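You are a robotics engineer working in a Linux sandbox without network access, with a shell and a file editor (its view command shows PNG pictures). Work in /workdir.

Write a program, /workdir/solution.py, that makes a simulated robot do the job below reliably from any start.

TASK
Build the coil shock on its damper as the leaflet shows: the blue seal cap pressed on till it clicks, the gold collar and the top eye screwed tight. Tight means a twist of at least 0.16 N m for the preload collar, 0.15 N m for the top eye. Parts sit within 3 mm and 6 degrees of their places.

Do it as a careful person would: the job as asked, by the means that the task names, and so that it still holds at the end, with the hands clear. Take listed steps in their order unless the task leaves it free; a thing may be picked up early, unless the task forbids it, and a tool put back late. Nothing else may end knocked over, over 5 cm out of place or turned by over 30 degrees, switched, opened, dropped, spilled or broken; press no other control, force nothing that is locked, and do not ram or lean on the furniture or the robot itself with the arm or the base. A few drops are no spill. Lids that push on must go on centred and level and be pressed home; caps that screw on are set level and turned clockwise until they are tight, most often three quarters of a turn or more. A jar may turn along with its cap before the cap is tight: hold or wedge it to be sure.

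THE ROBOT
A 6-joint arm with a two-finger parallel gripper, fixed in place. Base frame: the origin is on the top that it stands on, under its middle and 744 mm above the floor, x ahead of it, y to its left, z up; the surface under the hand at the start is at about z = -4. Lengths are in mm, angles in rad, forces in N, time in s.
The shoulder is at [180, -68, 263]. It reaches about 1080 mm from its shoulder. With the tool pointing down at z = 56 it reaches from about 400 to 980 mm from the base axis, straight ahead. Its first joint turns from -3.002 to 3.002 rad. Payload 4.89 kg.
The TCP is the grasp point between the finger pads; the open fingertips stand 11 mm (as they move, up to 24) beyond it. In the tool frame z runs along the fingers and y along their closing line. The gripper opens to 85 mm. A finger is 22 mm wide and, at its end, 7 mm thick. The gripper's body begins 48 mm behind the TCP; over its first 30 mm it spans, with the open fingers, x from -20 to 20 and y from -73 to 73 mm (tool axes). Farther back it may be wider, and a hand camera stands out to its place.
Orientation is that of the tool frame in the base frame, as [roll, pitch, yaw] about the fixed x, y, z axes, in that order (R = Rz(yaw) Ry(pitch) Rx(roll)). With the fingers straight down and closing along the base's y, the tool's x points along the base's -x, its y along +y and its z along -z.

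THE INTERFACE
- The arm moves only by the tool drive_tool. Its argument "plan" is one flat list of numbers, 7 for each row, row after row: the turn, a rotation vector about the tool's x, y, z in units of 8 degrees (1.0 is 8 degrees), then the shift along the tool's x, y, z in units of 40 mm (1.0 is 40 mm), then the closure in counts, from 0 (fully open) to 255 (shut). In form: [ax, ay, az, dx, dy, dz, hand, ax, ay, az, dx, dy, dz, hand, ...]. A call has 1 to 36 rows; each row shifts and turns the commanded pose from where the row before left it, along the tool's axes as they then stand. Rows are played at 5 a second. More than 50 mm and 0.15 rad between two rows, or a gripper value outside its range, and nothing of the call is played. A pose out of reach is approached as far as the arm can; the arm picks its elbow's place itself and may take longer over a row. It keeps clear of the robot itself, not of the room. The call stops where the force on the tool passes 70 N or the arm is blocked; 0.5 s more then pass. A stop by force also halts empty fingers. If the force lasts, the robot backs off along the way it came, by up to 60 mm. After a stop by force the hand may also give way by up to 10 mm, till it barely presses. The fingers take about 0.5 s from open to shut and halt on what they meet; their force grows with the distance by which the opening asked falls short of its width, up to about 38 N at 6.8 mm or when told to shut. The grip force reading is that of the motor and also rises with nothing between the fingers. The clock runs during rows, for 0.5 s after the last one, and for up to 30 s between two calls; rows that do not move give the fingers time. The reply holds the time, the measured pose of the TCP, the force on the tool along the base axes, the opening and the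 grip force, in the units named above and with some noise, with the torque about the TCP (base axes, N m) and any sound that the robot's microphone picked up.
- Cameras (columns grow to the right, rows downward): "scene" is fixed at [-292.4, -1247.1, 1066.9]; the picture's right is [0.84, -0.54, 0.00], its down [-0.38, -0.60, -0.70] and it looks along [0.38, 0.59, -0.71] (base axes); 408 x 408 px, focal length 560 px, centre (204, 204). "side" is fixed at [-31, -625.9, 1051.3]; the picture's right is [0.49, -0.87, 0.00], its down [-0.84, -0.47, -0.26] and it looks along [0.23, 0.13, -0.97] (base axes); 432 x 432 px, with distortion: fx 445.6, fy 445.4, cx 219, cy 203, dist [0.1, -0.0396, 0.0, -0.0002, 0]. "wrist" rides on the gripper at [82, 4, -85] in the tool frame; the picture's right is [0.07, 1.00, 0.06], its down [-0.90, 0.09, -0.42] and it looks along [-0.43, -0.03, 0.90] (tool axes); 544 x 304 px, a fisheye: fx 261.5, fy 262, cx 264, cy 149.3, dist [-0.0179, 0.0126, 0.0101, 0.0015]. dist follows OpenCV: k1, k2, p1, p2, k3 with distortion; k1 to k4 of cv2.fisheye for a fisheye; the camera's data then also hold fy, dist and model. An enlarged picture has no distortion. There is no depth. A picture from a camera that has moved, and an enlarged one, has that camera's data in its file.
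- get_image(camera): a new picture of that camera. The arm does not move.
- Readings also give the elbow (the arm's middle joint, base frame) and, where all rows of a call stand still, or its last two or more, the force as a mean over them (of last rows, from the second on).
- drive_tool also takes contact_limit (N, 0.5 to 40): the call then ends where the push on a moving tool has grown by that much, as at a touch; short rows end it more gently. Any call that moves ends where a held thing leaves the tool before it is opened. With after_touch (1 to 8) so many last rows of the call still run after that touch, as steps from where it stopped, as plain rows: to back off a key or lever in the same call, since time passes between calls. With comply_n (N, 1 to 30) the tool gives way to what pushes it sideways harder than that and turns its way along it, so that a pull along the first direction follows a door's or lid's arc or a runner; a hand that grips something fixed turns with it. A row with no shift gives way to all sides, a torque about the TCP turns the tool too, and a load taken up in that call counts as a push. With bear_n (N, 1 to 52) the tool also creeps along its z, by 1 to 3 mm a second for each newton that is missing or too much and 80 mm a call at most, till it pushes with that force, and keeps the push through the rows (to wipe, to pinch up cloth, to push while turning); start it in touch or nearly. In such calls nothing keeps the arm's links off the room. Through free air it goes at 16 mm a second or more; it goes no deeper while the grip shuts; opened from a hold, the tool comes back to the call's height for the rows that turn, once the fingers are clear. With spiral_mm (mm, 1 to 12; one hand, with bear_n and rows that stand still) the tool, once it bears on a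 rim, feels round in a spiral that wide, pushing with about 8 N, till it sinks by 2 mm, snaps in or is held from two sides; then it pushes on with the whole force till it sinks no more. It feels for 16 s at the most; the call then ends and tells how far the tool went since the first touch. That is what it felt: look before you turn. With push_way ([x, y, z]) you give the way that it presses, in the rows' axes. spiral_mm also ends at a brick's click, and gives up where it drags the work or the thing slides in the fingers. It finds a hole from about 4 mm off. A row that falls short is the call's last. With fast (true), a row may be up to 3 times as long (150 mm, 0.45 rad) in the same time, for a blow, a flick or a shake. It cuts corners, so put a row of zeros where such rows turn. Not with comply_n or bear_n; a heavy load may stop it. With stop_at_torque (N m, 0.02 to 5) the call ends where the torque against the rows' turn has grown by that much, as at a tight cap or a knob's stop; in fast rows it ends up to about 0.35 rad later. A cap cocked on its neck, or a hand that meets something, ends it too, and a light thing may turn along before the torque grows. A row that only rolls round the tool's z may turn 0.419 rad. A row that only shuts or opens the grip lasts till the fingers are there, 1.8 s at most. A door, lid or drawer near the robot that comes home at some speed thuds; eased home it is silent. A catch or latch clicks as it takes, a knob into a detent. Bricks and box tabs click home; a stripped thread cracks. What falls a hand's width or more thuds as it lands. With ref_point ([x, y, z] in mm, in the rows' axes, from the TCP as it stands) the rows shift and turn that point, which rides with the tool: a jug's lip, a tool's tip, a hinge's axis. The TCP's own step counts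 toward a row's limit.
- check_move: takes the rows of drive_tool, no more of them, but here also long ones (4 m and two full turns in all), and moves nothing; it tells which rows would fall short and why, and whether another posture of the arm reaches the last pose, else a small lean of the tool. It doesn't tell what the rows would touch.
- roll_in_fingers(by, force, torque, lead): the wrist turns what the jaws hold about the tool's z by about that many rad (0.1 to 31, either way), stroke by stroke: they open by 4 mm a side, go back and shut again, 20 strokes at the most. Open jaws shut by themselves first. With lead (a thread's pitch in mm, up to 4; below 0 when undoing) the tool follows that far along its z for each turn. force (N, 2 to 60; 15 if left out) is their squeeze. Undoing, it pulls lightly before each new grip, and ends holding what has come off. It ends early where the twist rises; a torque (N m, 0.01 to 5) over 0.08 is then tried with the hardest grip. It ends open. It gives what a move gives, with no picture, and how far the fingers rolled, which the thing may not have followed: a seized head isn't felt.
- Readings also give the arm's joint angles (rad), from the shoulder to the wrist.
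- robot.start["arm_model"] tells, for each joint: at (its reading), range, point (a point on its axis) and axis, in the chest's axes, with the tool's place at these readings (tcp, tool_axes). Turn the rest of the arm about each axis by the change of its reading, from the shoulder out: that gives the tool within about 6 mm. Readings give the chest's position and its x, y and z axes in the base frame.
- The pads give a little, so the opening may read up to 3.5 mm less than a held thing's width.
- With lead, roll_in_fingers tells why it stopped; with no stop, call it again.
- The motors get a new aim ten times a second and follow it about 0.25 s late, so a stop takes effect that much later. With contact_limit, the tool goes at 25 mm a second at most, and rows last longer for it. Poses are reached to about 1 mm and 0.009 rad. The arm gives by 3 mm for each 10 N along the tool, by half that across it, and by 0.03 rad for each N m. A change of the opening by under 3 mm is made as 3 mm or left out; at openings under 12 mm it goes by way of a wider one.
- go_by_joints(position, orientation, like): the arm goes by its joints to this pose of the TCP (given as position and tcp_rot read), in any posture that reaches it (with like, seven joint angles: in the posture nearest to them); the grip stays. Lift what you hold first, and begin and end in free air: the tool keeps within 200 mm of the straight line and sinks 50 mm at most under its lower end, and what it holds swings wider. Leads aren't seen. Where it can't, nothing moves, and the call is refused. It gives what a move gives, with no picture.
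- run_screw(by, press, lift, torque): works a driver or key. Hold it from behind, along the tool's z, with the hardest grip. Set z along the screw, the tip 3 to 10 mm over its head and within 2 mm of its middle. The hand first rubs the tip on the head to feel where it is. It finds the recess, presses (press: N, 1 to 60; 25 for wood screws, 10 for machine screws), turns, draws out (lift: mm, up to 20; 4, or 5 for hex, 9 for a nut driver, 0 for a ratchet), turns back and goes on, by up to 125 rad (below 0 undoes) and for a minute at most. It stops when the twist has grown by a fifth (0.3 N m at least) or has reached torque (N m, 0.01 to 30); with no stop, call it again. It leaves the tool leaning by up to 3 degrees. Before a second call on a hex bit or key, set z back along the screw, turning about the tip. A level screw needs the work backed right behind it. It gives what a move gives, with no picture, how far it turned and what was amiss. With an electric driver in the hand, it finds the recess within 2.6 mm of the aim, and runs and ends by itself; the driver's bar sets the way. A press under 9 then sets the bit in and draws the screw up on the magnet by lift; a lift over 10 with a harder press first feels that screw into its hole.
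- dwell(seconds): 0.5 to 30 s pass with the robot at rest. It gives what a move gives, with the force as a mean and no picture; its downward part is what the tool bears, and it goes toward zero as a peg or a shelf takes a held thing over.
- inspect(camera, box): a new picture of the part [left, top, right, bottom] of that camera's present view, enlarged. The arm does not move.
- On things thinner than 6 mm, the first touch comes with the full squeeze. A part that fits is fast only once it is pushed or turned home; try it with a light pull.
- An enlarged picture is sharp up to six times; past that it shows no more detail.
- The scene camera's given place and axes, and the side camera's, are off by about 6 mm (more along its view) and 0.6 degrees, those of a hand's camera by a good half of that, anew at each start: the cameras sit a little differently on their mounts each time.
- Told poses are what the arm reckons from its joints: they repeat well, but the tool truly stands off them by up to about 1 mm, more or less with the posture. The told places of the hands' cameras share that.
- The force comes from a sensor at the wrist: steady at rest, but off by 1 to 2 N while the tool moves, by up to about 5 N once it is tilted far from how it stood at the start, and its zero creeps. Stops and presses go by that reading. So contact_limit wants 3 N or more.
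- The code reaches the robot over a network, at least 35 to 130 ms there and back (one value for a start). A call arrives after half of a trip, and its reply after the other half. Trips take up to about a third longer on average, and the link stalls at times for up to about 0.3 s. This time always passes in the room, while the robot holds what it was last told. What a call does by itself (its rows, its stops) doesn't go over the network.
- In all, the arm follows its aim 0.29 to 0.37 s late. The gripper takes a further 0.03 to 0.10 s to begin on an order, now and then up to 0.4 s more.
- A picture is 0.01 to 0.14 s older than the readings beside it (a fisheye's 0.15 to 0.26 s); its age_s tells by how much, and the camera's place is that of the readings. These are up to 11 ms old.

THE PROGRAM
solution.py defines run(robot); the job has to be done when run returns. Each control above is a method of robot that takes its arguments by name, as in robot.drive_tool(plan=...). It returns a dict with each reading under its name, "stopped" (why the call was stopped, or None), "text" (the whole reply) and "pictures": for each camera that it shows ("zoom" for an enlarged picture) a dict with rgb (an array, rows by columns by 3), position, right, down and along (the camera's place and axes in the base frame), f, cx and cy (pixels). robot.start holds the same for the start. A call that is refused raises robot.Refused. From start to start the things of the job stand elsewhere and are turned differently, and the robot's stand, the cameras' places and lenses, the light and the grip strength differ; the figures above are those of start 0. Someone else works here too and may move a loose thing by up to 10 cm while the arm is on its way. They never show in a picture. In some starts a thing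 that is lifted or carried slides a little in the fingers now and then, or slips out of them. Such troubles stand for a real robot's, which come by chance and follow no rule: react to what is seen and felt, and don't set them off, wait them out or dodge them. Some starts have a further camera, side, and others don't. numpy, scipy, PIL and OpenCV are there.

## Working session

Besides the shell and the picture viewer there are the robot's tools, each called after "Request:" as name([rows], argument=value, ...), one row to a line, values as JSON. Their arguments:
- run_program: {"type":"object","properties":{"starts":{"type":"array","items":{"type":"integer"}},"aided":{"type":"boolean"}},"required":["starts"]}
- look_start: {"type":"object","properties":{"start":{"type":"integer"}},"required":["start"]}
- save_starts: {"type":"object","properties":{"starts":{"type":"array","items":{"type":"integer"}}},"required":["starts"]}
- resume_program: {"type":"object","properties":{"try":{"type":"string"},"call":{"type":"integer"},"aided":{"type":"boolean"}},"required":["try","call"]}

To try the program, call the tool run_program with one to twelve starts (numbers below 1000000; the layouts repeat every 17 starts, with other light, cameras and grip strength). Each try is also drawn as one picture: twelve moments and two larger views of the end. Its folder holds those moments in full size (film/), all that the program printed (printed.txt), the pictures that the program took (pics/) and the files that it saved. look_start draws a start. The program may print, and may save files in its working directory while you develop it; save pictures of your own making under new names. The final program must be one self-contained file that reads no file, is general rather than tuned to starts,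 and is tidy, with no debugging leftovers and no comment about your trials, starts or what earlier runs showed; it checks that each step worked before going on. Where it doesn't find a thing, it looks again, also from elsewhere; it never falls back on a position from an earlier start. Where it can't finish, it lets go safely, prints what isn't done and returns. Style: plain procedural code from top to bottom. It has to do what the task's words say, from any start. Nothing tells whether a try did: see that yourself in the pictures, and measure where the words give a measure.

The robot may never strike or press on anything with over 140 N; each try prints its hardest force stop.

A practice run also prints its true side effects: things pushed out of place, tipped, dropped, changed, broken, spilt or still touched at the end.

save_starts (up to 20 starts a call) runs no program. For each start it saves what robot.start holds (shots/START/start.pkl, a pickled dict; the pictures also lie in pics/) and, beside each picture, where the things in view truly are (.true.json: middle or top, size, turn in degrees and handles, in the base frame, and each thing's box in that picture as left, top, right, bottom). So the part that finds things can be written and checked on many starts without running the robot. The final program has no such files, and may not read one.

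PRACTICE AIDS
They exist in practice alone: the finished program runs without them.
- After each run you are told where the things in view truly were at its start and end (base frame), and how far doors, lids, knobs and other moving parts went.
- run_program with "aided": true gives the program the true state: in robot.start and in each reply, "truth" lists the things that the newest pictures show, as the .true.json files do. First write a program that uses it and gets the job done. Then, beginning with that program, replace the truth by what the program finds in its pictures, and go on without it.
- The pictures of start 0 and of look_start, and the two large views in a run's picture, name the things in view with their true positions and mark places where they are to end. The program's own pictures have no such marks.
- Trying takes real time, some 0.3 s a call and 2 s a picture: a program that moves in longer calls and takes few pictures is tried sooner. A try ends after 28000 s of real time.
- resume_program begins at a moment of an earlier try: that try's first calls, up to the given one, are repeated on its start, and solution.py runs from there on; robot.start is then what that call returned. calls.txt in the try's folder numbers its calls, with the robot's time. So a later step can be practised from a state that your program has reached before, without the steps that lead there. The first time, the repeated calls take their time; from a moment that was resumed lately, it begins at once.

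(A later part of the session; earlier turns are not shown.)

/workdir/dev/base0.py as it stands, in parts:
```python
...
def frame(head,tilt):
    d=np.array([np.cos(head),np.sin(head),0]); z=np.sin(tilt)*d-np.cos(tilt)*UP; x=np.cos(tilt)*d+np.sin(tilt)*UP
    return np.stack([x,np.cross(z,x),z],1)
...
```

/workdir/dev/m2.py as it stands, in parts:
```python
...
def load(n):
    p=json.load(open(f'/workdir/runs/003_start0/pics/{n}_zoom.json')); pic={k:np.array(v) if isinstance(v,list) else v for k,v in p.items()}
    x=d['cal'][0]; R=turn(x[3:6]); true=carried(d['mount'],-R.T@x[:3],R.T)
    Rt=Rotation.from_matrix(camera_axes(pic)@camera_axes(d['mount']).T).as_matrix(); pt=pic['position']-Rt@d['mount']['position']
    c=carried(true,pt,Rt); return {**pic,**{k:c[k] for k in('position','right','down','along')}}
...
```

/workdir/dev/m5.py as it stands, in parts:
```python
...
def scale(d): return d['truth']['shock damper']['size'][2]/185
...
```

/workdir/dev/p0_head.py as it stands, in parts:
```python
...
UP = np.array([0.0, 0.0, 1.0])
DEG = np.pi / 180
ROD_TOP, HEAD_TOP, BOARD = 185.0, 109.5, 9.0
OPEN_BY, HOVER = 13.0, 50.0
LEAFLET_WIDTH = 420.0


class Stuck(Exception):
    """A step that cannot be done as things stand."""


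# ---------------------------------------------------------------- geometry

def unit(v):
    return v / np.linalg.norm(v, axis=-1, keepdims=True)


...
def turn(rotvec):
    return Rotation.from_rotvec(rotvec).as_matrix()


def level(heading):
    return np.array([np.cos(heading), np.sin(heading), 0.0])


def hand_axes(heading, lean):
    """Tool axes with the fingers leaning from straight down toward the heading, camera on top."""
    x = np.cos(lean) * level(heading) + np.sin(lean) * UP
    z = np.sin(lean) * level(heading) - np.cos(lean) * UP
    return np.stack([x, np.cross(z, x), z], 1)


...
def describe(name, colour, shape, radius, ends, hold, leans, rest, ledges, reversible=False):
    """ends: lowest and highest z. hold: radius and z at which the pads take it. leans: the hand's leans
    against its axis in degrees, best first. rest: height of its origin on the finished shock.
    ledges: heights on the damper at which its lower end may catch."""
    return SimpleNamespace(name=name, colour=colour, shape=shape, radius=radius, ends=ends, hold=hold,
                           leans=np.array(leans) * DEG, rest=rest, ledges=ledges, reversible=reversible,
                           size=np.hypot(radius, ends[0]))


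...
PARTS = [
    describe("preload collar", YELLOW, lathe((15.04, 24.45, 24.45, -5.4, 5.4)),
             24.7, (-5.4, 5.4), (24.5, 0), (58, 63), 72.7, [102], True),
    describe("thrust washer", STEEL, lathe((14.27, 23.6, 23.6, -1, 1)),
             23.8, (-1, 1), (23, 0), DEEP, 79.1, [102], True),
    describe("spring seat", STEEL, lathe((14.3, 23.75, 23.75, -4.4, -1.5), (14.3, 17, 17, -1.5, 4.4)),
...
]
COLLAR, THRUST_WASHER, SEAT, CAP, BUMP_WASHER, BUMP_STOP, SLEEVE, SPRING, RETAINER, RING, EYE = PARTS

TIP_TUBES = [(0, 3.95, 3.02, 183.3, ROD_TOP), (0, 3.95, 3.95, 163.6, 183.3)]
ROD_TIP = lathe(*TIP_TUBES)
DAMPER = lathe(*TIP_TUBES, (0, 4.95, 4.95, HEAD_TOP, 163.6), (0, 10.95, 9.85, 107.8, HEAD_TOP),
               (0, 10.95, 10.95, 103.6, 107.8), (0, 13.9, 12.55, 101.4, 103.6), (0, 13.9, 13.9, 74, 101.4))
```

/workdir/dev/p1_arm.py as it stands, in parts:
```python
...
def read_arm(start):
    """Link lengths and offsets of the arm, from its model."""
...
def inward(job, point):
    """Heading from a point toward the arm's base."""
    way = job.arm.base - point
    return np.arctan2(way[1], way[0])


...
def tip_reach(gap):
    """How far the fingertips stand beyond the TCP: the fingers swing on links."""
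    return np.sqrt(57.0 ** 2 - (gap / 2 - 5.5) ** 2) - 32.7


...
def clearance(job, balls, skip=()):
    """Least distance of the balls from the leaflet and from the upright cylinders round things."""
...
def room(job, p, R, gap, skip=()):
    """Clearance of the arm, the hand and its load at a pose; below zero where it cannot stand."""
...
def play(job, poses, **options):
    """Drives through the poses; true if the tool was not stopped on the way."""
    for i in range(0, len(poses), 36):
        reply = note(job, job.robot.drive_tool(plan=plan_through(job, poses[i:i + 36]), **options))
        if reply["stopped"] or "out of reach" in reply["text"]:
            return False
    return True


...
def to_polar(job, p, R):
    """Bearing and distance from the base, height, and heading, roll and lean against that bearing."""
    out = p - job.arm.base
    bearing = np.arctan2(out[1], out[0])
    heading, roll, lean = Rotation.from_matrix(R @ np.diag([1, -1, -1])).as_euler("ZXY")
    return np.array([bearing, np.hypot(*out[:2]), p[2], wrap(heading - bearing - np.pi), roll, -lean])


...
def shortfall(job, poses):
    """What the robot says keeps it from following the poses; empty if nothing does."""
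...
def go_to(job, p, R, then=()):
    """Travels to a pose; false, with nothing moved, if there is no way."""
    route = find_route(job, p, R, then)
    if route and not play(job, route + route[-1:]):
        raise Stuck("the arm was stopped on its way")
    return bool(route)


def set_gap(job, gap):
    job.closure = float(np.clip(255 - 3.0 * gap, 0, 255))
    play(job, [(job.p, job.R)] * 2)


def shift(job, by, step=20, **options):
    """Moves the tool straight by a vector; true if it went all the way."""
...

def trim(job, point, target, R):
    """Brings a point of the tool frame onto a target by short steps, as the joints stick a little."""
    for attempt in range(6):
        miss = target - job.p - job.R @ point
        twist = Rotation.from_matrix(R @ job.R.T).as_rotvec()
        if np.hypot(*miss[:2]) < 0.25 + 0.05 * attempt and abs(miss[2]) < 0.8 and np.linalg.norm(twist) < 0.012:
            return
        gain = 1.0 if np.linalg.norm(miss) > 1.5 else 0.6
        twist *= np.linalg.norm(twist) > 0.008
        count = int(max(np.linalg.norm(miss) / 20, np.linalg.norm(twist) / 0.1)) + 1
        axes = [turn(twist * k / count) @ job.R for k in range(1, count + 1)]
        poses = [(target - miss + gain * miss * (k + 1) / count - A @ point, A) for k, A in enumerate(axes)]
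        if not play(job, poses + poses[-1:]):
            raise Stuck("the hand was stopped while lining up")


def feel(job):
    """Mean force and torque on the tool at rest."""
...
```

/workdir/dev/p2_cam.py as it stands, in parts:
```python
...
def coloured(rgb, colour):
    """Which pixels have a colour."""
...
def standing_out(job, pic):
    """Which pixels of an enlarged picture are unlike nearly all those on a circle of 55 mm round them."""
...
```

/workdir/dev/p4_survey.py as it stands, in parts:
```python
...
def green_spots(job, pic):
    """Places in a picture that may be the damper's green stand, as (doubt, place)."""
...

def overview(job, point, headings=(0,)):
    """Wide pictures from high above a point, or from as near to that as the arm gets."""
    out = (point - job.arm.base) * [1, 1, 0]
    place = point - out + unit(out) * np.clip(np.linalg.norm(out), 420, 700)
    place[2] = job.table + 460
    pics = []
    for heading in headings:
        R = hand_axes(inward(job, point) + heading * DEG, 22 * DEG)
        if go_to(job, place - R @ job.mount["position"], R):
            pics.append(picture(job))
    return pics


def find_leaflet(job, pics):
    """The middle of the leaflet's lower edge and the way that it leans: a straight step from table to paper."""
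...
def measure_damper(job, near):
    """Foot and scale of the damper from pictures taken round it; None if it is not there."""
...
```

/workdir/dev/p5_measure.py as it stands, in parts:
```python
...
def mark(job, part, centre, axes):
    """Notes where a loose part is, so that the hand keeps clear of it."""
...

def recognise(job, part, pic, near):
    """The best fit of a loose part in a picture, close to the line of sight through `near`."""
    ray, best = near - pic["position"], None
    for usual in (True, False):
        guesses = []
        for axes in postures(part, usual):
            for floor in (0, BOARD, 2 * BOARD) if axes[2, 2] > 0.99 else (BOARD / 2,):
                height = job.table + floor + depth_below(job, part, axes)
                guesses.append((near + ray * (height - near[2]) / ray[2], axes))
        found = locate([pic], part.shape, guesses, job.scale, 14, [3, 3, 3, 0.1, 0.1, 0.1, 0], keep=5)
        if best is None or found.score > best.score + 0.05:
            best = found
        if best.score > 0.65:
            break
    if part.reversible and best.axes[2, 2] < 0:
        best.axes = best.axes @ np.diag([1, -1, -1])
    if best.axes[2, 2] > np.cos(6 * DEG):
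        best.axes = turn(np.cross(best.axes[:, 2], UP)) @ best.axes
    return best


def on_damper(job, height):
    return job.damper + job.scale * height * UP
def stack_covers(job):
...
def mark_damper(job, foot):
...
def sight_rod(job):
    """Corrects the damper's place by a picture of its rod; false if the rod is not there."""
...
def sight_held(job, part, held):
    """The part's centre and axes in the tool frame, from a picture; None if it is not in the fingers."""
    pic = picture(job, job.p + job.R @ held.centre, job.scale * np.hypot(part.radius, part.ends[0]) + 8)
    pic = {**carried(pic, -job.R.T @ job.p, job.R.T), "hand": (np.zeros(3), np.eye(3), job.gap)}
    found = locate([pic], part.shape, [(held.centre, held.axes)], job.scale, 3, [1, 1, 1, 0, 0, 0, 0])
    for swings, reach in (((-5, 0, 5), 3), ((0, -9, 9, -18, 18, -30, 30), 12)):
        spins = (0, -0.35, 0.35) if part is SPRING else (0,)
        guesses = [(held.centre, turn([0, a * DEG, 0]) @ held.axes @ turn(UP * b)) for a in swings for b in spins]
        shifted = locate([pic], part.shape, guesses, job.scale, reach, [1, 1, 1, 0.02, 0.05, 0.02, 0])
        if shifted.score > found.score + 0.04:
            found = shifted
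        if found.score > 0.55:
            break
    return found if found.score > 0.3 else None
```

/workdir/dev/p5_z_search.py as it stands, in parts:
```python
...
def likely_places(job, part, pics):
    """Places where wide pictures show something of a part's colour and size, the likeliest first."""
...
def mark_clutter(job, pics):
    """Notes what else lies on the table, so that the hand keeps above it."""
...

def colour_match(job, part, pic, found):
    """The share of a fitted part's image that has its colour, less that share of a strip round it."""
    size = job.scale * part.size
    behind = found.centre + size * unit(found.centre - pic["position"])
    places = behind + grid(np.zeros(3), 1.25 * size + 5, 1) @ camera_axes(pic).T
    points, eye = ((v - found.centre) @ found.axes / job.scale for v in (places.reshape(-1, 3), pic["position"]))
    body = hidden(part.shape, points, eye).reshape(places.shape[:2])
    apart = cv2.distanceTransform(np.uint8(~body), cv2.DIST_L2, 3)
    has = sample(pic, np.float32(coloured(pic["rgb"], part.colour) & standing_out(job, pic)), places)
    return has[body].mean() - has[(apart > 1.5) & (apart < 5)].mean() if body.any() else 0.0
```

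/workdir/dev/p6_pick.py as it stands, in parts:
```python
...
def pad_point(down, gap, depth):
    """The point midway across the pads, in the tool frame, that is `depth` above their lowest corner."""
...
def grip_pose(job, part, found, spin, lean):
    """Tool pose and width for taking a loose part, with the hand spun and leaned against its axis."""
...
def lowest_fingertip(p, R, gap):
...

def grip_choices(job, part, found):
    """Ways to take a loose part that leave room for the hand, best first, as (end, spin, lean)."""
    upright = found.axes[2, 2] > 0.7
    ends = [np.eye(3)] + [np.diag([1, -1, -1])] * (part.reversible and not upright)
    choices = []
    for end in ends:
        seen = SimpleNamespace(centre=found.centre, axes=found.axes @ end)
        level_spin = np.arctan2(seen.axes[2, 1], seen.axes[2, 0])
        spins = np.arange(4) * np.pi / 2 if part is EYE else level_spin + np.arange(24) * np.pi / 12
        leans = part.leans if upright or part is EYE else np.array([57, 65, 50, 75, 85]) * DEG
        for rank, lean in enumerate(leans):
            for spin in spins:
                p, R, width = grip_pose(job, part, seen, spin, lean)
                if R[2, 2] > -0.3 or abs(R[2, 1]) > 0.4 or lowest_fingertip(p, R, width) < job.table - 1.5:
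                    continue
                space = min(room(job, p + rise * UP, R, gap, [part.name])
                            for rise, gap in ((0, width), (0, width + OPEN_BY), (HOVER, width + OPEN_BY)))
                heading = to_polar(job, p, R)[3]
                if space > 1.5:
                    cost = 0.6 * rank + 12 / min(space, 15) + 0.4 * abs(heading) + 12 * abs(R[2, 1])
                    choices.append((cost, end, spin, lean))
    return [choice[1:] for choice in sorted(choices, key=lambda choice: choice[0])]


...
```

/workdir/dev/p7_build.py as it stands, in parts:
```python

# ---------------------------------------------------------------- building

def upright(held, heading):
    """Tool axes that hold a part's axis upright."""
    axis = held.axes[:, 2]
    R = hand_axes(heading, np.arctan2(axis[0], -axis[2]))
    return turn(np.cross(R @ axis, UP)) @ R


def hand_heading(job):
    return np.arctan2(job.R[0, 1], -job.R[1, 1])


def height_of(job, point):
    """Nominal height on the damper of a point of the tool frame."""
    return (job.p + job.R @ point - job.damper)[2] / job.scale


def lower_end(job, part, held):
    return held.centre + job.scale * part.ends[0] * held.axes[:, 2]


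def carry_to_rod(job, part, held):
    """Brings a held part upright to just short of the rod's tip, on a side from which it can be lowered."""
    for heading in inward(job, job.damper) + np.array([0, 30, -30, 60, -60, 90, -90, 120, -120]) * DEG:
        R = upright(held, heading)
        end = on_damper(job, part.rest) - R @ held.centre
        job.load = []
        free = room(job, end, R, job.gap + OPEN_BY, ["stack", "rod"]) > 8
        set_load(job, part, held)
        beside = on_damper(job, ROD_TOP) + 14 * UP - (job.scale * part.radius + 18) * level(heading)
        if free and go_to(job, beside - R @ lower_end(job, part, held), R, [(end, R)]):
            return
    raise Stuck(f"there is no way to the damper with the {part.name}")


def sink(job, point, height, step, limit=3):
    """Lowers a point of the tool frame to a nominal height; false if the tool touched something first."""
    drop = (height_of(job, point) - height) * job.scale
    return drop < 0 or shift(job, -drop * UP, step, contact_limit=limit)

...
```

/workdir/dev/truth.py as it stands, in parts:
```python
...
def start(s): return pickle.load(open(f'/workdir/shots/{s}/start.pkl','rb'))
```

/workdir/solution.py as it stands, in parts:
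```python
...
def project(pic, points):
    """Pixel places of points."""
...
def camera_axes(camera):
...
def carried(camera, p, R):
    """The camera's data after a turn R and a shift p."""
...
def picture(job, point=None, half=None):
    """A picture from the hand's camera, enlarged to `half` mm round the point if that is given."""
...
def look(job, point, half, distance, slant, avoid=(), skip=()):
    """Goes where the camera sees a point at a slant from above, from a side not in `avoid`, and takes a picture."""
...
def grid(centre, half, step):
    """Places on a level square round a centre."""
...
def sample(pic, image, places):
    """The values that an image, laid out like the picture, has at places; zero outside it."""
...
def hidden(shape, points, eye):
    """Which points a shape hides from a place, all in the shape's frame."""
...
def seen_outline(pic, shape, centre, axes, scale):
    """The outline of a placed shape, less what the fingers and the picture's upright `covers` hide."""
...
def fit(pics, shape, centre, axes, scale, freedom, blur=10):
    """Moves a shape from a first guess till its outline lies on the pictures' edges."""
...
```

```bash
cd /workdir; python3 - <<'E'
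import re
def sub(path,pairs):
    s=open(path).read()
    for a,b in pairs:
        assert a in s,(path,a)
        s=s.replace(a,b)
    open(path,'w').write(s)

sub('dev/p0_head.py',[('''    """A step that cannot be done as things stand."""
''','''    """A step that cannot be done as things stand."""


class Dropped(Stuck):
    """The part has left the fingers."""
''')])
sub('dev/p1_arm.py',[('''        if reply["stopped"] or "out of reach"''','''        if job.load and "left the tool" in str(reply["stopped"]):
            raise Dropped("the part left the fingers")
        if reply["stopped"] or "out of reach"'''),
('''def trim(job''','''def rise(job, height):
    """Goes straight up till the tool is at least a height above the table."""
    if job.p[2] < job.table + height:
        shift(job, (job.table + height - job.p[2]) * UP, 30)


def trim(job''')])
open('dev/p4_survey.py','a').write('''

def find_stand(job, near):
    """Looks down on a place; gives the middle of the stand that is close to it, or None, and the pictures."""
    rise(job, 300)
    pics = overview(job, near, (-60, 0, 60))
    spots = [spot for pic in pics for spot in green_spots(job, pic) if np.linalg.norm(spot[1] - near) < 200]
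    return min(spots, key=lambda spot: spot[0])[1] if spots else None, pics


def find_damper(job):
    """Finds the damper and the leaflet, and with the damper the table's height and the work's scale."""
    spots = sorted((spot for pic in job.robot.start["pictures"].values() for spot in green_spots(job, pic)),
                   key=lambda spot: spot[0])
    around = [job.arm.base * [1, 1, 0] + 550 * level(bearing * DEG) for bearing in range(-90, 91, 30)]
    job.posts["unseen"] = [[0, 0, 2000, job.table + 100]]
    for guess in [place for _, place in spots[:5]] + around:
        near, pics = find_stand(job, guess)
        if near is None:
            continue
        mark_damper(job, near)
        job.leaflet = find_leaflet(job, pics) or find_leaflet(job, pics + overview(job, near, (120, -120)))
        found = job.leaflet and measure_damper(job, near)
        if found:
            job.scale, job.table = found.scale, found.centre[2]
            mark_damper(job, found.centre)
            return
    raise Stuck("the damper was not found")
''')
sub('dev/p4_survey.py',[('def overview(job, point, headings=(0,)):','def overview(job, point, headings):')])
sub('dev/p5_measure.py',[
('''def recognise(job, part, pic, near):
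    """The best fit of a loose part in a picture, close to the line of sight through `near`."""
''','''def colour_match(job, part, pic, found, mask):
    """The share of a fitted part's image that lies on a mask, less that share of a strip round it."""
    size = job.scale * part.size
    behind = found.centre + size * unit(found.centre - pic["position"])
    places = behind + grid(np.zeros(3), 1.25 * size + 5, 1) @ camera_axes(pic).T
    points, eye = ((v - found.centre) @ found.axes / job.scale for v in (places.reshape(-1, 3), pic["position"]))
    body = hidden(part.shape, points, eye).reshape(places.shape[:2])
    apart = cv2.distanceTransform(np.uint8(~body), cv2.DIST_L2, 3)
    hits = sample(pic, np.float32(mask), places)
    return hits[body].mean() - hits[(apart > 1.5) & (apart < 5)].mean() if body.any() else 0.0


def recognise(job, part, pic, near):
    """The best fit of a loose part close to the line of sight through `near`; its merit counts shape and colour."""
    mask = coloured(pic["rgb"], part.colour) & standing_out(job, pic)
    if sample(pic, np.float32(mask), grid(near, part.size + 8, 1)).mean() < 0.008:
        return SimpleNamespace(merit=0.0)
'''),
("job.scale, 14, [3, 3, 3, 0.1","job.scale, 13 + part.ends[1] / 4, [3, 3, 3, 0.1"),
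('''        best.axes = turn(np.cross(best.axes[:, 2], UP)) @ best.axes
    return best
''','''        best.axes = turn(np.cross(best.axes[:, 2], UP)) @ best.axes
    match = colour_match(job, part, pic, best, mask)
    best.merit = best.score + 0.15 * match if match > 0.03 else 0.0
    return best
'''),
("job.scale * np.hypot(part.radius, part.ends[0]) + 8)","job.scale * part.size + 8)"),
('''    return found if found.score > 0.3 else None
''','''    if found.score < 0.3:
        return held
    # One view tells little about depth and about a flat part's tilt: small changes in them are not believed.
    camera = job.mount["position"]
    depth, expected = (np.linalg.norm(pose.centre - camera) for pose in (found, held))
    if abs(depth - expected) < 5:
        found.centre = camera + (found.centre - camera) * expected / depth
    back = np.cross(found.axes[:, 2], held.axes[:, 2])
    if np.linalg.norm(back) < np.clip(1 / np.ptp(part.ends), DEG, 7 * DEG):
        found.axes = turn(back) @ found.axes
    return found


def fit_on_damper(job, part, pic, heights):
    """The fit of a part on the damper's axis, near one of the heights; None if it is not there."""
    pic["covers"] = [(DAMPER, job.damper)] + stack_covers(job)
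    spins = np.arange(12 if part in (SPRING, EYE) else 1) * np.pi / (12 if part is EYE else 6)
    guesses = [(on_damper(job, height), turn(spin * UP)) for height in heights for spin in spins]
    found = locate([pic], part.shape, guesses, job.scale, 0, [0.1, 0.1, 2, 0.002, 0.002, 0.1, 0])
    found.height = (found.centre - job.damper)[2] / job.scale
    return found if found.score > 0.45 else None


def sight_on_damper(job, part):
    """Looks from the side for a part on or just above its seat; None if it is not there."""
    pics, centre = [], on_damper(job, part.rest + 3)
    for _ in range(3):
        pic = look(job, centre, job.scale * part.size + 16, 190, 48 * DEG, pics, ["stack", "rod"])
        found = pic and fit_on_damper(job, part, pic, part.rest + np.arange(-1, 12))
        if found or not pic:
            return found
        pics.append(pic)
    return None
'''),
('''"""The part's centre and axes in the tool frame, from a picture; None if it is not in the fingers."""''',
 '''"""The held part's centre and axes in the tool frame, corrected by a picture."""''')])
s=open('dev/p5_z_search.py').read()
s=s[:s.index('def colour_match')]+'''def examine(job, part, near):
    """Looks closely at a place, from more sides while in doubt, and notes which loose part lies there.

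    Gives the fit, with its picture, if that is the part wanted.
    """
    loose, pics = PARTS[len(job.done):], []
    merits = np.zeros(len(loose))
    known = job.places.get(part.name)
    for view in (1, 2, 3):
        pic = look(job, near, job.scale * part.size + 22, 190 + part.ends[1], 28 * DEG, pics, [part.name])
        if pic is None:
            return None
        pics.append(pic)
        winner, found = part, recognise(job, part, pic, near)
        if not (found.merit > 0.68 and known is not None and np.linalg.norm(found.centre - known) < 8):
            fits = [found if other is part else recognise(job, other, pic, near) for other in loose]
            merits += [other.merit for other in fits]
            winner, found = loose[merits.argmax()], fits[merits.argmax()]
            if found.merit < 0.55:
                return None
            near = found.centre
            if found.merit < 0.68 or (merits > merits.max() - 0.08).sum() > 1 and view < 3:
                continue
        mark(job, winner, found.centre, found.axes)
        found.picture = pic
        return found if winner is part else None
    return None


def search(job, part, pics):
    """Examines the likeliest free places that wide pictures show for a part, till it is found."""
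    free = [place for place in likely_places(job, part, pics)
            if clearance(job, np.array([[*place[:2], job.table, 0]]), SOFT) > 0]
    for place in free[:5]:
        found = examine(job, part, place)
        if found:
            return found
    return None


def wide_pictures(job, centre, alongs, acrosses):
    """Pictures of the table in rows that run along the leaflet's foot."""
    rise(job, 150)
    across = np.r_[job.leaflet[1], 0]
    places = [centre * [1, 1, 0] + (job.table + 15) * UP + a * np.cross(UP, across) + b * across
              for i, a in enumerate(alongs) for b in acrosses[::(-1) ** i]]
    return [pic for pic in (look(job, place, 175, 400, 12 * DEG) for place in places) if pic]


def survey(job):
    """Finds all parts, the tall ones first, and what else is in the hand's way."""
    pics = []
    for area in AREAS:
        pics += wide_pictures(job, job.damper, *area)
        for part in (SPRING, SLEEVE, CAP, RETAINER, BUMP_WASHER, SEAT, THRUST_WASHER, COLLAR, RING, EYE, BUMP_STOP):
            if SPRING.name in job.places and SLEEVE.name in job.places:
                job.posts["unseen"] = [[0, 0, 2000, job.table + 55]]
            if part.name not in job.places:
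                search(job, part, pics)
        if len(job.places) == len(PARTS):
            break
    mark_clutter(job, pics)
    del job.posts["unseen"]


def find_part(job, part):
    """A fresh fit of a part: where it was last, else round there, else anywhere on the table."""
    near = job.places.get(part.name)
    found = near is not None and examine(job, part, near)
    for centre, area in [(near, ((-60, 60), (0,)))] * (near is not None) + [(job.damper, area) for area in AREAS]:
        if not found:
            job.places.pop(part.name, None)
            job.posts.pop(part.name, None)
            found = search(job, part, wide_pictures(job, centre, *area))
    if not found:
        raise Stuck(f"the {part.name} was not found")
    return found
'''
open('dev/p5_z_search.py','w').write(s)
sub('dev/p0_head.py',[('LEAFLET_WIDTH = 420.0\n','''LEAFLET_WIDTH = 420.0
AREAS = [((-330, -120, 120, 330), (-120, 110)), ((440, 220, 0, -220, -440), (-260, -20, 200))]
SOFT = ["unseen", "stand", "clutter", "pegs"]
TIGHT = 0.3
''')])
s=open('dev/p6_pick.py').read()
a=s.index('def grip_choices')
s=s[:a]+'''def grip_choices(job, part, found, skip):
    """Ways to take a loose part that leave room for the hand, best first, as (end, spin, lean)."""
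    upright = found.axes[2, 2] > 0.7
    ends = [np.eye(3)] + [np.diag([1, -1, -1])] * (part.reversible and not upright)
    choices = []
    for end in ends:
        seen = SimpleNamespace(centre=found.centre, axes=found.axes @ end)
        level_spin = np.arctan2(seen.axes[2, 1], seen.axes[2, 0])
        spins = np.arange(4) * np.pi / 2 if part is EYE else level_spin + np.arange(24) * np.pi / 12
        leans = part.leans if upright or part is EYE else np.array([57, 65, 50, 75, 85]) * DEG
        for (rank, lean), spin in product(enumerate(leans), spins):
            p, R, width = grip_pose(job, part, seen, spin, lean)
            if R[2, 2] > -0.3 or abs(R[2, 1]) > 0.4 or lowest_fingertip(p, R, width) < job.table - 1.5:
                continue
            space = min(room(job, p + lift * UP, R, gap, [part.name, *skip])
                        for lift, gap in ((0, width), (0, width + OPEN_BY), (HOVER, width + OPEN_BY)))
            if space > 1.5:
                cost = 0.6 * rank + 12 / min(space, 15) + 0.4 * abs(to_polar(job, p, R)[3]) + 12 * abs(R[2, 1])
                choices.append((cost + sum(3 * (R[:, 1] @ way) ** 4 for way in job.missed), end, spin, lean))
    return [choice[1:] for choice in sorted(choices, key=lambda choice: choice[0])]


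def hover(job, part, found):
    """Brings the open hand over a loose part; gives the part's axes and the hand's spin and lean against them."""
    for skip in ([], SOFT):
        for end, spin, lean in grip_choices(job, part, found, skip):
            p, R, _ = grip_pose(job, part, SimpleNamespace(centre=found.centre, axes=found.axes @ end), spin, lean)
            if go_to(job, p + HOVER * UP, R, [(p - 3 * UP, R)]):
                return found.axes @ end, spin, lean
    raise Stuck(f"there is no room to take the {part.name}")


def set_load(job, part, held):
    points = held.centre + job.scale * np.outer(np.linspace(*part.ends, 3), held.axes[:, 2])
    job.load = [[*point, job.scale * part.radius] for point in points]


def pick_up(job, part, seen):
    """Takes a loose part; gives its centre and axes in the tool frame."""
    axes, spin, lean = hover(job, part, seen)
    pic = picture(job, seen.centre, job.scale * part.size + 10)
    near = locate([pic], part.shape, [(seen.centre, axes)], job.scale, 5, [2, 2, 2, 0, 0, 0, 0])
    if near.score < 0.3 or np.linalg.norm(near.centre - seen.centre) > 8:
        job.missed.append(job.R[:, 1])
        raise Stuck(f"the {part.name} is not where it was")
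    sway = 0.05 if axes[2, 2] < 0.999 else 0
    both = fit([seen.picture, pic], part.shape, near.centre, axes, job.scale, [2, 2, 2, sway, sway, sway, 0])
    found = fit([pic], part.shape, both.centre, both.axes, job.scale, [2, 2, 0, 0, 0, 0, 0], blur=6)
    p, R, width = grip_pose(job, part, found, spin, lean)

    job.missed.append(R[:, 1])
    set_gap(job, width + OPEN_BY)
    trim(job, np.zeros(3), p + HOVER * UP, R)
    if shift(job, (6 - HOVER) * UP, 5, contact_limit=5):
        trim(job, np.zeros(3), p + 4 * UP, R)
        shift(job, (p[2] - job.p[2]) * UP, 2, contact_limit=4)
    if job.p[2] > p[2] + 2:
        raise Stuck(f"the fingers met something above the {part.name}")
    set_gap(job, width - (3.5 if part is BUMP_STOP else 9))
    if not width - 6 < job.gap < width + 3:
        raise Stuck(f"the fingers missed the {part.name}")
    job.missed.pop()

    held = SimpleNamespace(centre=(found.centre - job.p) @ job.R * [1, 0, 1], axes=job.R.T @ found.axes)
    job.taken_at = job.p, job.R
    set_load(job, part, held)
    del job.posts[part.name]
    if found.centre[2] + job.scale * part.ends[0] > job.table + BOARD + 4:
        job.posts["pegs"].append([*found.centre[:2], 0.8 * job.scale * part.radius, found.centre[2] + 2])
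    shift(job, 12 * UP, 4)
    shift(job, (HOVER - 12) * UP)
    return held


def put_back(job):
    """Sets the held part down where it was taken."""
    p, R = job.taken_at
    if go_to(job, p + HOVER * UP, R):
        shift(job, -HOVER * UP, 3, contact_limit=3)
    else:
        raise Stuck("there is no way back with the part")
'''
open('dev/p6_pick.py','w').write(s)

open('dev/p7_build.py','w').write('''

# ---------------------------------------------------------------- building

def upright(held, heading):
    """Tool axes that hold a part's axis upright."""
    axis = held.axes[:, 2]
    R = hand_axes(heading, np.arctan2(axis[0], -axis[2]))
    return turn(np.cross(R @ axis, UP)) @ R


def hand_heading(job):
    return np.arctan2(job.R[0, 1], -job.R[1, 1])


def headings_from(job, first):
    """Headings toward the damper, beginning at an angle in degrees from the one toward the arm's base."""
    return inward(job, job.damper) + np.array(sorted(range(-120, 121, 15), key=lambda a: abs(a - first))) * DEG


def height_of(job, point):
    """Nominal height on the damper of a point of the tool frame."""
    return (job.p + job.R @ point - job.damper)[2] / job.scale


def lower_end(job, part, held):
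    return held.centre + job.scale * part.ends[0] * held.axes[:, 2]


def carry_to_rod(job, part, held, side):
    """Brings a held part upright to just short of the rod's tip, where the camera sees the tip past it."""
    radius, length = job.scale * part.radius, job.scale * np.ptp(part.ends)
    for heading in headings_from(job, side):
        R = upright(held, heading)
        end = on_damper(job, part.rest) - R @ held.centre
        job.load = []
        free = room(job, end, R, job.gap + OPEN_BY, ["stack", "rod"]) > 8
        set_load(job, part, held)
        camera = R @ (job.mount["position"] - held.centre)
        shadow = (radius - camera @ level(heading)) * (length + 25) / (camera[2] - job.scale * part.ends[1])
        beside = on_damper(job, ROD_TOP) + 14 * UP - (radius + max(18, 7 + shadow)) * level(heading)
        if free and go_to(job, beside - R @ lower_end(job, part, held), R, [(end, R)]):
            return
    raise Stuck(f"there is no way to the damper with the {part.name}")


def sink(job, point, height, step, limit=3):
    """Lowers a point of the tool frame to a nominal height; false if the tool touched something first."""
    drop = (height_of(job, point) - height) * job.scale
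    return drop < 0 or shift(job, -drop * UP, step, contact_limit=limit)


def bear_down(job, force, rows, **options):
    play(job, [(job.p, job.R)] * rows, bear_n=force, push_way=(-UP @ job.R).tolist(), **options)


def lower_onto_rod(job, part, held):
    """Threads a held part onto the rod and lowers it over each ledge; true if it has got to its seat or thread."""
    R, end = upright(held, hand_heading(job)), lower_end(job, part, held)
    seat = part.rest + part.ends[0] + part.thread
    trim(job, end, on_damper(job, ROD_TOP + 8), R)
    for ledge in (*part.ledges, seat + 2):
        if height_of(job, end) > ledge + 2 and sink(job, end, ledge + 4, 4, 5):
            trim(job, end, on_damper(job, ledge + 2.5), R)
        for attempt in range(3):
            if sink(job, end, ledge - 4, 0.6) or height_of(job, end) < seat + (2 if part is EYE else 4.5):
                break
            bear_down(job, 4 + 2 * attempt, 2, spiral_mm=2 + attempt)
        else:
            return False
    return True


def let_go(job):
    """Opens the fingers and draws the hand back from the damper."""
    job.load = []
    set_gap(job, job.gap + OPEN_BY)
    shift(job, 10 * UP - 70 * job.R[:, 2])


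def swing(job, angle, pitch=0.0):
    """Poses that turn the hand round the damper's axis by an angle, or by as much of it as there is room for."""
    poses = []
    for a in np.linspace(0, angle, int(abs(angle) / (0.088 if angle < 0 else 0.12)) + 2)[1:]:
        spin = turn(a * UP)
        pose = job.damper + spin @ (job.p - job.damper) + pitch * a / (2 * np.pi) * UP, spin @ job.R
        if room(job, *pose, job.gap, ["stack", "rod"]) < 6:
            break
        poses.append(pose)
    while poses and shortfall(job, poses):
        del poses[-2:]
    return poses


def twist(job, part, angle, pitch):
    """Turns the gripped part clockwise; false if it resisted on the way.

    The torque reading of a leaning hand drifts as it goes round, so that turns in short stretches.
    """
    poses = swing(job, -angle, pitch)
    rows, limit = (36, 0.2) if job.R[2, 2] < -0.99 else (7, 0.28)
    return all(play(job, poses[i:i + rows], stop_at_torque=limit) for i in range(0, len(poses), rows))


def put_on(job, part, held):
    """Puts a held part on the damper; one with a thread is started on it."""
    for side in (75, 45, 90, 60) if part.thread else (0, 45, -45, 15):
        carry_to_rod(job, part, held, side)
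        held = sight_held(job, part, held)
        if not sight_rod(job):
            near = find_stand(job, job.damper)[0]
            if near is not None and np.linalg.norm(near - job.damper) > 8:
                mark_damper(job, near)
        elif lower_onto_rod(job, part, held):
            if part.thread:
                twist(job, part, 1.2 * np.pi, 2 * part.pitch)
            return let_go(job)
        elif not shift(job, (ROD_TOP + 15 - height_of(job, lower_end(job, part, held))) * job.scale * UP, 4, contact_limit=8):
            return let_go(job)
    raise Stuck(f"the {part.name} does not go onto the damper")


def reach_in(job, point, height, lean, headings):
    """Brings a point of the tool frame onto the damper's axis, with a finger either side of it."""
    for heading in headings:
        R = hand_axes(heading, lean)
        p = on_damper(job, height) - R @ point
        if room(job, p, R, job.gap, ["stack", "rod"]) > 8 and go_to(job, p + 10 * UP - 80 * R[:, 2], R, [(p, R)]):
            if not shift(job, p - job.p, 5, contact_limit=6):
                raise Stuck("the fingers met something at the damper")
            return trim(job, point, on_damper(job, height), R)
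    raise Stuck("there is no room for the hand at the damper")


def press_home(job, part, forces):
    """Presses on top of a part with a fingertip each side of the rod; true if it clicked."""
    gap = job.scale * 2 * part.shape.pieces[0][0][-1][0] + 3
    corner, top = np.array([-11, 0, tip_reach(gap)]), part.rest + part.ends[1]
    set_gap(job, gap + 16)
    reach_in(job, corner, top + 12, 40 * DEG, headings_from(job, 0))
    set_gap(job, gap)
    sink(job, corner, top - 3, 1)
    for force in forces:
        bear_down(job, force, 4)
        if job.reply.get("heard"):
            break
    clicked = bool(job.reply.get("heard"))
    shift(job, 20 * UP, 5)
    let_go(job)
    return clicked


def twist_felt(job):
    """The torque on the hand round the damper's axis, in N m."""
    force, torque = feel(job)
    return (torque + np.cross(job.p - job.damper, force) / 1000)[2]


def wring(job, width):
    """Grips anew and turns by small steps; true once the part resists as a tight one does. It ends open."""
    set_gap(job, width + OPEN_BY)
    zero, tight = twist_felt(job), False
    set_gap(job, width - 10)
    for _ in range(20):
        poses = swing(job, -1.5 * DEG)
        play(job, poses)
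        tight = twist_felt(job) - zero > TIGHT
        if tight or not poses:
            break
    set_gap(job, width + OPEN_BY)
    return tight


def screw_tight(job, part, seen):
    """Screws a part that sits on its thread down till it is tight: the collar from the side, the eye from above."""
    width, lean = 2 * job.scale * part.hold[0], part.leans[0] * (part is COLLAR)
    point, height = pad_point(-UP @ hand_axes(0, lean), width, 6.5), seen.height
    headings, stroke = headings_from(job, 75), 1.3 * np.pi
    if part is EYE:
        bore, first = np.arctan2(seen.axes[1, 0], seen.axes[0, 0]), inward(job, job.damper)
        headings, stroke = [first + (bore - first) % np.pi], np.pi
    set_gap(job, width + OPEN_BY)
    reach_in(job, point, height, lean, headings)
    for _ in range(40):
        if part is COLLAR:
            play(job, swing(job, stroke))
            pic = picture(job, on_damper(job, 100), 40)
            pic["covers"] = [(part.shape, on_damper(job, height))]
            damper = locate([pic], DAMPER, [(job.damper, np.eye(3))], job.scale, 5, [2, 2, 0, 0, 0, 0, 0])
            if damper.score > 0.45:
                mark_damper(job, damper.centre)
            seen = fit_on_damper(job, part, pic, height + np.arange(-2, 2.1))
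            height = seen.height if seen else height
        trim(job, point, on_damper(job, height), hand_axes(hand_heading(job), lean))
        set_gap(job, width - 10)
        if not width - 6 < job.gap < width + 4:
            raise Stuck(f"the fingers missed the {part.name} on the damper")
        begun = hand_heading(job)
        if not twist(job, part, stroke, part.pitch) and wring(job, width):
            return let_go(job)
        set_gap(job, width + OPEN_BY)
        turned = (begun - hand_heading(job) + 0.1) % (2 * np.pi) - 0.1
        height = max(part.rest, height - part.pitch * turned / (2 * np.pi))
        if part is EYE:
            play(job, swing(job, stroke))
    raise Stuck(f"the {part.name} does not get tight")


def fasten(job, part, seen):
    """Screws or presses home a part that is on the damper, where it needs that, and checks where it sits."""
    if part.thread:
        screw_tight(job, part, seen)
        seen = sight_on_damper(job, part)
    elif part is CAP:
        if not press_home(job, part, (12, 20, 28, 36, 44, 52)):
            raise Stuck("the seal cap did not click")
        seen = sight_on_damper(job, part)
    if not seen or seen.height > part.rest + 2.5:
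        raise Stuck(f"the {part.name} is not on its seat")


def at_damper(job):
    return np.linalg.norm((job.p - job.damper)[:2]) < 35


def free_hand(job, part, trouble):
    """Leaves the hand empty and in the open after a step has failed."""
    if isinstance(trouble, Dropped):
        job.places[part.name] = job.p * [1, 1, 0] + (job.table + 15) * UP
    elif job.load and not (at_damper(job) and height_of(job, job.load[0][:3]) < ROD_TOP - 3):
        put_back(job)
    job.load = []
    if at_damper(job):
        let_go(job)
    elif job.reply["grasp_force"] > 3:
        set_gap(job, job.gap + OPEN_BY)
    shift(job, HOVER * UP)


def install(job, part):
    """Fetches a part, puts it on and fastens it, and starts over where a step fails."""
    job.missed, maybe_on = [], False
    for attempt in range(6, 0, -1):
        try:
            set_gap(job, 85)
            seen = maybe_on and sight_on_damper(job, part)
            if not seen:
                maybe_on = False
                put_on(job, part, pick_up(job, part, find_part(job, part)))
                maybe_on = True
                set_gap(job, 85)
                seen = sight_on_damper(job, part)
            if not seen:
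                raise Stuck(f"the {part.name} is not on the damper")
            fasten(job, part, seen)
            job.done.append(part)
            return mark_damper(job, job.damper)
        except (Stuck, job.robot.Refused) as trouble:
            print(f"{part.name}: {trouble}")
            maybe_on = maybe_on or at_damper(job)
            free_hand(job, part, trouble)
            if attempt == 1:
                raise


def run(robot):
    job = SimpleNamespace(robot=robot, arm=read_arm(robot.start), closure=0.0, load=[], done=[],
                          table=-4.0, scale=1.1, leaflet=None, places={}, posts={"pegs": []})
    note(job, robot.start)
    job.mount = job.told_mount = carried(robot.start["pictures"]["wrist"], -job.R.T @ job.p, job.R.T)
    try:
        find_damper(job)
        survey(job)
        for part in PARTS:
            install(job, part)
        print("The coil shock is built.")
    except (Stuck, robot.Refused) as trouble:
        print(f"Stopped: {trouble}. Not done: {', '.join(part.name for part in PARTS[len(job.done):])}.")
    rise(job, 300)
''')
sub('dev/p0_head.py',[('size=np.hypot(radius, ends[0]))','size=np.hypot(radius, ends[0]), thread=0.0, pitch=0.0)'),
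('RETAINER, RING, EYE = PARTS\n','RETAINER, RING, EYE = PARTS\nCOLLAR.thread, COLLAR.pitch = 7.8, 1.5\nEYE.thread, EYE.pitch = 3.9, 1.25\n')])
E
cat > dev/t_log.py <<'E'


# ======== dev only: logging
import pickle, time, sys
np.set_printoptions(precision=1,suppress=True,linewidth=200)
NPIC=[0]; JOB=[None]; NCALL=[0]; DEPTH=[0]; T0=time.time()
def log(*a):
    print(f"{JOB[0].reply['t'] if JOB[0] else 0:6.0f} #{NCALL[0]:<4d}"+' '*DEPTH[0],*a,file=open('log.txt','a'))
def show(x):
    if isinstance(x,SimpleNamespace):
        if hasattr(x,'name'): return x.name
        if hasattr(x,'robot'): return ''
        o=[]
        if hasattr(x,'centre'): o.append(f"{x.centre} ax{np.round(x.axes[:,2],2).tolist()}")
        o+=[f'{k}={getattr(x,k):.2f}' for k in('score','merit','height') if hasattr(x,k)]
        if hasattr(x,'n'): o.append(f'f{x.n:03d}')
        return '<'+' '.join(o)+'>'
    if isinstance(x,dict): return 'pic'
    if isinstance(x,(list,tuple)): return '['+' '.join(show(v) for v in x[:3])+']'
    if isinstance(x,(float,np.floating)): return f'{x:.2f}'
    if isinstance(x,np.ndarray) and x.size>4: return '..'
    return str(x)
def dump(pic,shape,f,tag):
    img=pic['rgb'][...,::-1].copy()
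    for u,v in project(pic,seen_outline(pic,shape,f.centre,f.axes,f.scale)[0]): cv2.circle(img,(int(np.clip(u,-9,999)*16),int(np.clip(v,-9,999)*16)),18,(0,255,0),-1,cv2.LINE_AA,4)
    NPIC[0]+=1; f.n=NPIC[0]; cv2.imwrite(f'f{NPIC[0]:03d}.jpg',img)
_locate=locate
def locate(pics,shape,*a,**k):
    f=_locate(pics,shape,*a,**k); tag=sys._getframe(1).f_code.co_name
    if tag!='recognise' or f.score>0.6: dump(pics[0],shape,f,tag)
    if tag!='recognise': log('fit',tag,show(f))
    return f
TRUE={}
_note=note
def note(job,reply):
    JOB[0]=job; r=_note(job,reply)
    if reply.get('heard') or reply.get('stopped'): log('!',reply.get('heard') or '',str(reply.get('stopped'))[:90],job.p,reply['force'],job.gap)
    return r
def wrapf(name,after=None,enter=False):
    fn=globals()[name]
    def g(*a,**k):
        if enter: log(name,*map(show,a),'{')
        DEPTH[0]+=1
        try: r=fn(*a,**k)
        finally: DEPTH[0]-=1
        log(*(['}',name] if enter else [name,*map(show,a)]),'->',show(r),after(*a,**k) if after else ''); return r
    globals()[name]=g
def truth_of(job,part,*a,**k):
    t=TRUE.get(part.name); return f"TRUE {t['centre']} yaw {t['yaw']} tilt {t['tilt']}" if t else ''
def hd(job,*a,**k): q=to_polar(job,job.p,job.R); return f'head {q[3]/DEG:.0f} lean {q[5]/DEG:.0f} gap {job.gap}'
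for n in ('find_stand','calibrate_camera','find_leaflet','measure_damper','twist_felt','mark','put_back'): wrapf(n)
for n in ('hover','twist','carry_to_rod','reach_in'): wrapf(n,hd)
for n in ('examine','sight_on_damper'): wrapf(n,truth_of,True)
for n in ('wring','press_home','screw_tight','sight_held','pick_up','search','free_hand'): wrapf(n,hd,True)
wrapf('sight_rod',lambda job,*a:job.damper)
wrapf('sink',lambda job,point,*a,**k:f'{(job.p+job.R@point-job.damper)[:2]} z {height_of(job,point):.1f}')
wrapf('bear_down',lambda job,*a,**k:f"{k} {job.p} {job.reply['force']} "+str({k:v for k,v in job.reply.items() if 'spiral' in k or 'touch' in k or 'felt' in k}))
wrapf('lower_onto_rod',lambda job,part,held:f'landed {height_of(job,held.centre)-part.rest-part.thread:.1f} F {job.reply["force"]}',True)
wrapf('find_damper',lambda job:f'{job.damper} scale {job.scale:.4f} h {job.scale*185:.1f} '+str(TRUE.get('shock damper')))
_recognise=recognise
def recognise(job,part,pic,near):
    f=_recognise(job,part,pic,near)
    if f.merit>0.55: log('is',part.name,show(f))
    return f
_install=install
def install(job,part):
    pickle.dump({k:v for k,v in vars(job).items() if k!='robot'},open(f'job_{len(job.done)}.pkl','wb'))
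    log('=== INSTALL',len(job.done),part.name,f'real {time.time()-T0:.0f} cpu {time.process_time():.0f}'); _install(job,part)
class Counted:
    def __init__(s,r): s.r=r; s.start=r.start; s.Refused=r.Refused
    def __getattr__(s,n):
        def f(**k):
            NCALL[0]+=1; r=getattr(s.r,n)(**k)
            if 'pictures' in r and r['pictures']: TRUE.update({t['name']:t for t in r.get('truth') or []})
            return r
        return f
_run=run
def run(robot):
    _run(Counted(robot)); print(f"t {JOB[0].reply['t']} calls {NCALL[0]} real {time.time()-T0:.0f} cpu {time.process_time():.0f}")
E
cat > dev/mk.sh <<'E'
#!/bin/sh
cd /workdir; cat dev/p[0-9]_*.py "$@" > solution.py; python3 -c "import ast;ast.parse(open('/workdir/solution.py').read())"; wc -l solution.py
E
chmod +x dev/mk.sh; ls dev/p[0-9]_*.py; dev/mk.sh dev/t_log.py; python3 -m pyflakes solution.py 2>&1 | head
```

```text
dev/p0_head.py
dev/p1_arm.py
dev/p2_cam.py
dev/p3_fit.py
dev/p4_survey.py
dev/p5_measure.py
dev/p5_z_search.py
dev/p6_pick.py
dev/p7_build.py
1505 solution.py
python3.13: No module named pyflakes
```

Request:
run_program(starts=[35,36,41], aided=true)

```text
start 35: the program ran to its end; ended at 1561 s after 1249 calls; force stops 0; side effects: none; picture: runs/026_start35/film.png
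truly, at the start (base frame, mm): shock damper middle [250.0, -472.0, 83.0], turned 80.0 degrees; thrust washer middle [392.0, -318.0, 15.0], turned -90.0 degrees; spring seat middle [346.0, -745.0, 14.0], turned -80.0 degrees; bump washer middle [189.0, -754.0, 15.0], turned -100.0 degrees; bump stop middle [211.0, -213.0, 10.0], turned -108.0 degrees; dust sleeve middle [407.0, -682.0, 22.0], turned 2.0 degrees; coil spring middle [414.0, -187.0, 41.0], turned 17.0 degrees; spring retainer middle [304.0, -281.0, 5.0], turned 120.0 degrees; rebound ring middle [300.0, -631.0, 5.0], turned -97.0 degrees; preload collar middle [186.0, -706.0, 6.0], turned -45.0 degrees; seal cap middle [277.0, -167.0, 6.0], turned -18.0 degrees; top eye middle [315.0, -693.0, 10.0], turned -110.0 degrees
truly, at the end (base frame, mm): shock damper middle [252.0, -469.0, 83.0], turned 78.0 degrees; thrust washer middle [252.0, -469.0, 70.0], turned -105.0 degrees; spring seat middle [252.0, -469.0, 75.0], turned 69.0 degrees; bump washer middle [252.0, -469.0, 106.0], turned 44.0 degrees; bump stop middle [252.0, -469.0, 115.0], turned -119.0 degrees; dust sleeve middle [252.0, -469.0, 110.0], turned 3.0 degrees; coil spring middle [252.0, -469.0, 114.0], turned -18.0 degrees; spring retainer middle [252.0, -468.0, 154.0], turned 100.0 degrees; rebound ring middle [252.0, -469.0, 163.0], turned -108.0 degrees; preload collar middle [252.0, -469.0, 64.0], turned -35.0 degrees; seal cap middle [252.0, -469.0, 100.0], turned -27.0 degrees; top eye middle [252.0, -469.0, 185.0], turned 139.0 degrees; collar board middle [267.0, -701.0, 4.0], turned -87.0 degrees; spring board middle [321.0, -263.0, 4.0], turned -96.0 degrees
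The coil shock is built.
t 1560.7 calls 1249 real 1873 cpu 106

start 36: the program ran to its end; ended at 1618 s after 1015 calls; force stops 0; side effects: none; picture: runs/026_start36/film.png
truly, at the start (base frame, mm): shock damper middle [414.0, -389.0, 93.0], turned -99.0 degrees; thrust washer middle [483.0, -185.0, 24.0], turned 103.0 degrees; spring seat middle [396.0, -255.0, 14.0], turned 141.0 degrees; bump washer middle [385.0, -650.0, 24.0], turned 67.0 degrees; bump stop middle [495.0, -232.0, 19.0], turned -177.0 degrees; dust sleeve middle [555.0, -557.0, 40.0], turned 161.0 degrees; coil spring middle [477.0, -73.0, 50.0], turned 132.0 degrees; spring retainer middle [432.0, -594.0, 14.0], turned -31.0 degrees; rebound ring middle [414.0, -702.0, 14.0], turned 93.0 degrees; preload collar middle [546.0, -660.0, 24.0], turned 17.0 degrees; seal cap middle [312.0, -188.0, 15.0], turned -66.0 degrees; top eye middle [388.0, -544.0, 19.0], turned -122.0 degrees; spring board middle [393.0, -154.0, 13.0], turned -75.0 degrees; shock leaflet middle [717.0, -272.0, 133.0], turned -77.0 degrees; wiping cloth middle [310.0, 127.0, 20.0], its own corners [[332.0, 162.0, 1.0], [394.0, 102.0, 1.0], [257.0, 48.0, 1.0], [234.0, 233.0, 1.0]], 29% lying open; collar board middle [472.0, -602.0, 13.0], turned -94.0 degrees
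truly, at the end (base frame, mm): shock damper middle [412.0, -389.0, 93.0], turned -101.0 degrees; thrust washer middle [412.0, -389.0, 79.0], turned 99.0 degrees; spring seat middle [412.0, -389.0, 84.0], turned 104.0 degrees; bump washer middle [412.0, -389.0, 115.0], turned 156.0 degrees; bump stop middle [412.0, -389.0, 125.0], turned -111.0 degrees; dust sleeve middle [411.0, -389.0, 120.0], turned 147.0 degrees; coil spring middle [411.0, -389.0, 123.0], turned 86.0 degrees; spring retainer middle [412.0, -389.0, 164.0], turned -17.0 degrees; rebound ring middle [412.0, -390.0, 173.0], turned 101.0 degrees; preload collar middle [412.0, -389.0, 73.0], turned 105.0 degrees; seal cap middle [412.0, -389.0, 109.0], turned -82.0 degrees; top eye middle [412.0, -389.0, 195.0], turned -38.0 degrees; collar board middle [471.0, -602.0, 13.0], turned -94.0 degrees; spring board middle [396.0, -163.0, 13.0], turned -77.0 degrees
bump stop: the fingers met something above the bump stop
top eye: there is no room to take the top eye
The coil shock is built.
t 1618.1 calls 1015 real 2386 cpu 122

start 41: the program ran to its end; ended at 1471 s after 1060 calls; force stops 0; side effects: sh right tipped; picture: runs/026_start41/film.png
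truly, at the start (base frame, mm): shock damper middle [327.0, -380.0, 87.0], turned -125.0 degrees; thrust washer middle [449.0, -213.0, 14.0], turned -89.0 degrees; spring seat middle [474.0, -118.0, 4.0], turned -11.0 degrees; bump washer middle [375.0, -667.0, 14.0], turned 109.0 degrees; bump stop middle [319.0, -227.0, 9.0], turned -96.0 degrees; dust sleeve middle [334.0, -529.0, 32.0], turned -20.0 degrees; coil spring middle [342.0, -117.0, 42.0], turned -148.0 degrees; spring retainer middle [519.0, -600.0, 13.0], turned -105.0 degrees; rebound ring middle [396.0, -212.0, 4.0], turned -59.0 degrees; preload collar middle [474.0, -653.0, 6.0], turned 114.0 degrees; seal cap middle [343.0, -640.0, 5.0], turned -11.0 degrees; top eye middle [413.0, -582.0, 10.0], turned 72.0 degrees; collar board middle [427.0, -585.0, 3.0], turned -65.0 degrees
truly, at the end (base frame, mm): shock damper middle [329.0, -375.0, 87.0], turned -127.0 degrees; thrust washer middle [329.0, -374.0, 73.0], turned -104.0 degrees; spring seat middle [329.0, -374.0, 79.0], turned 17.0 degrees; bump washer middle [329.0, -375.0, 111.0], turned -175.0 degrees; bump stop middle [330.0, -375.0, 121.0], turned -112.0 degrees; dust sleeve middle [329.0, -374.0, 116.0], turned -22.0 degrees; coil spring middle [329.0, -373.0, 120.0], turned 178.0 degrees; spring retainer middle [594.0, -660.0, -5.0], turned 171.0 degrees; rebound ring middle [396.0, -212.0, 4.0], turned -59.0 degrees; preload collar middle [329.0, -375.0, 67.0], turned -133.0 degrees; seal cap middle [329.0, -375.0, 105.0], turned -23.0 degrees; top eye middle [282.0, -481.0, 0.0], turned 113.0 degrees; collar board middle [444.0, -646.0, -2.0], turned 147.0 degrees; teal club shirt middle [602.0, -840.0, 25.0], its own corners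 (two of the hem, then the upper outer ends) [[656.0, -804.0, -9.0], [616.0, -860.0, -9.0], [496.0, -850.0, -8.0], [571.0, -806.0, -9.0]], the middle of its top edge [583.0, -822.0, 67.0], 17% lying open
preload collar: the hand was stopped while lining up
seal cap: the part left the fingers
spring retainer: the part left the fingers
spring retainer: the spring retainer does not go onto the damper
spring retainer: there is no room to take the spring retainer
spring retainer: there is no room to take the spring retainer
spring retainer: there is no room to take the spring retainer
spring retainer: there is no room to take the spring retainer
Stopped: there is no room to take the spring retainer. Not done: spring retainer, rebound ring, top eye.
t 1470.5 calls 1060 real 2248 cpu 103
```

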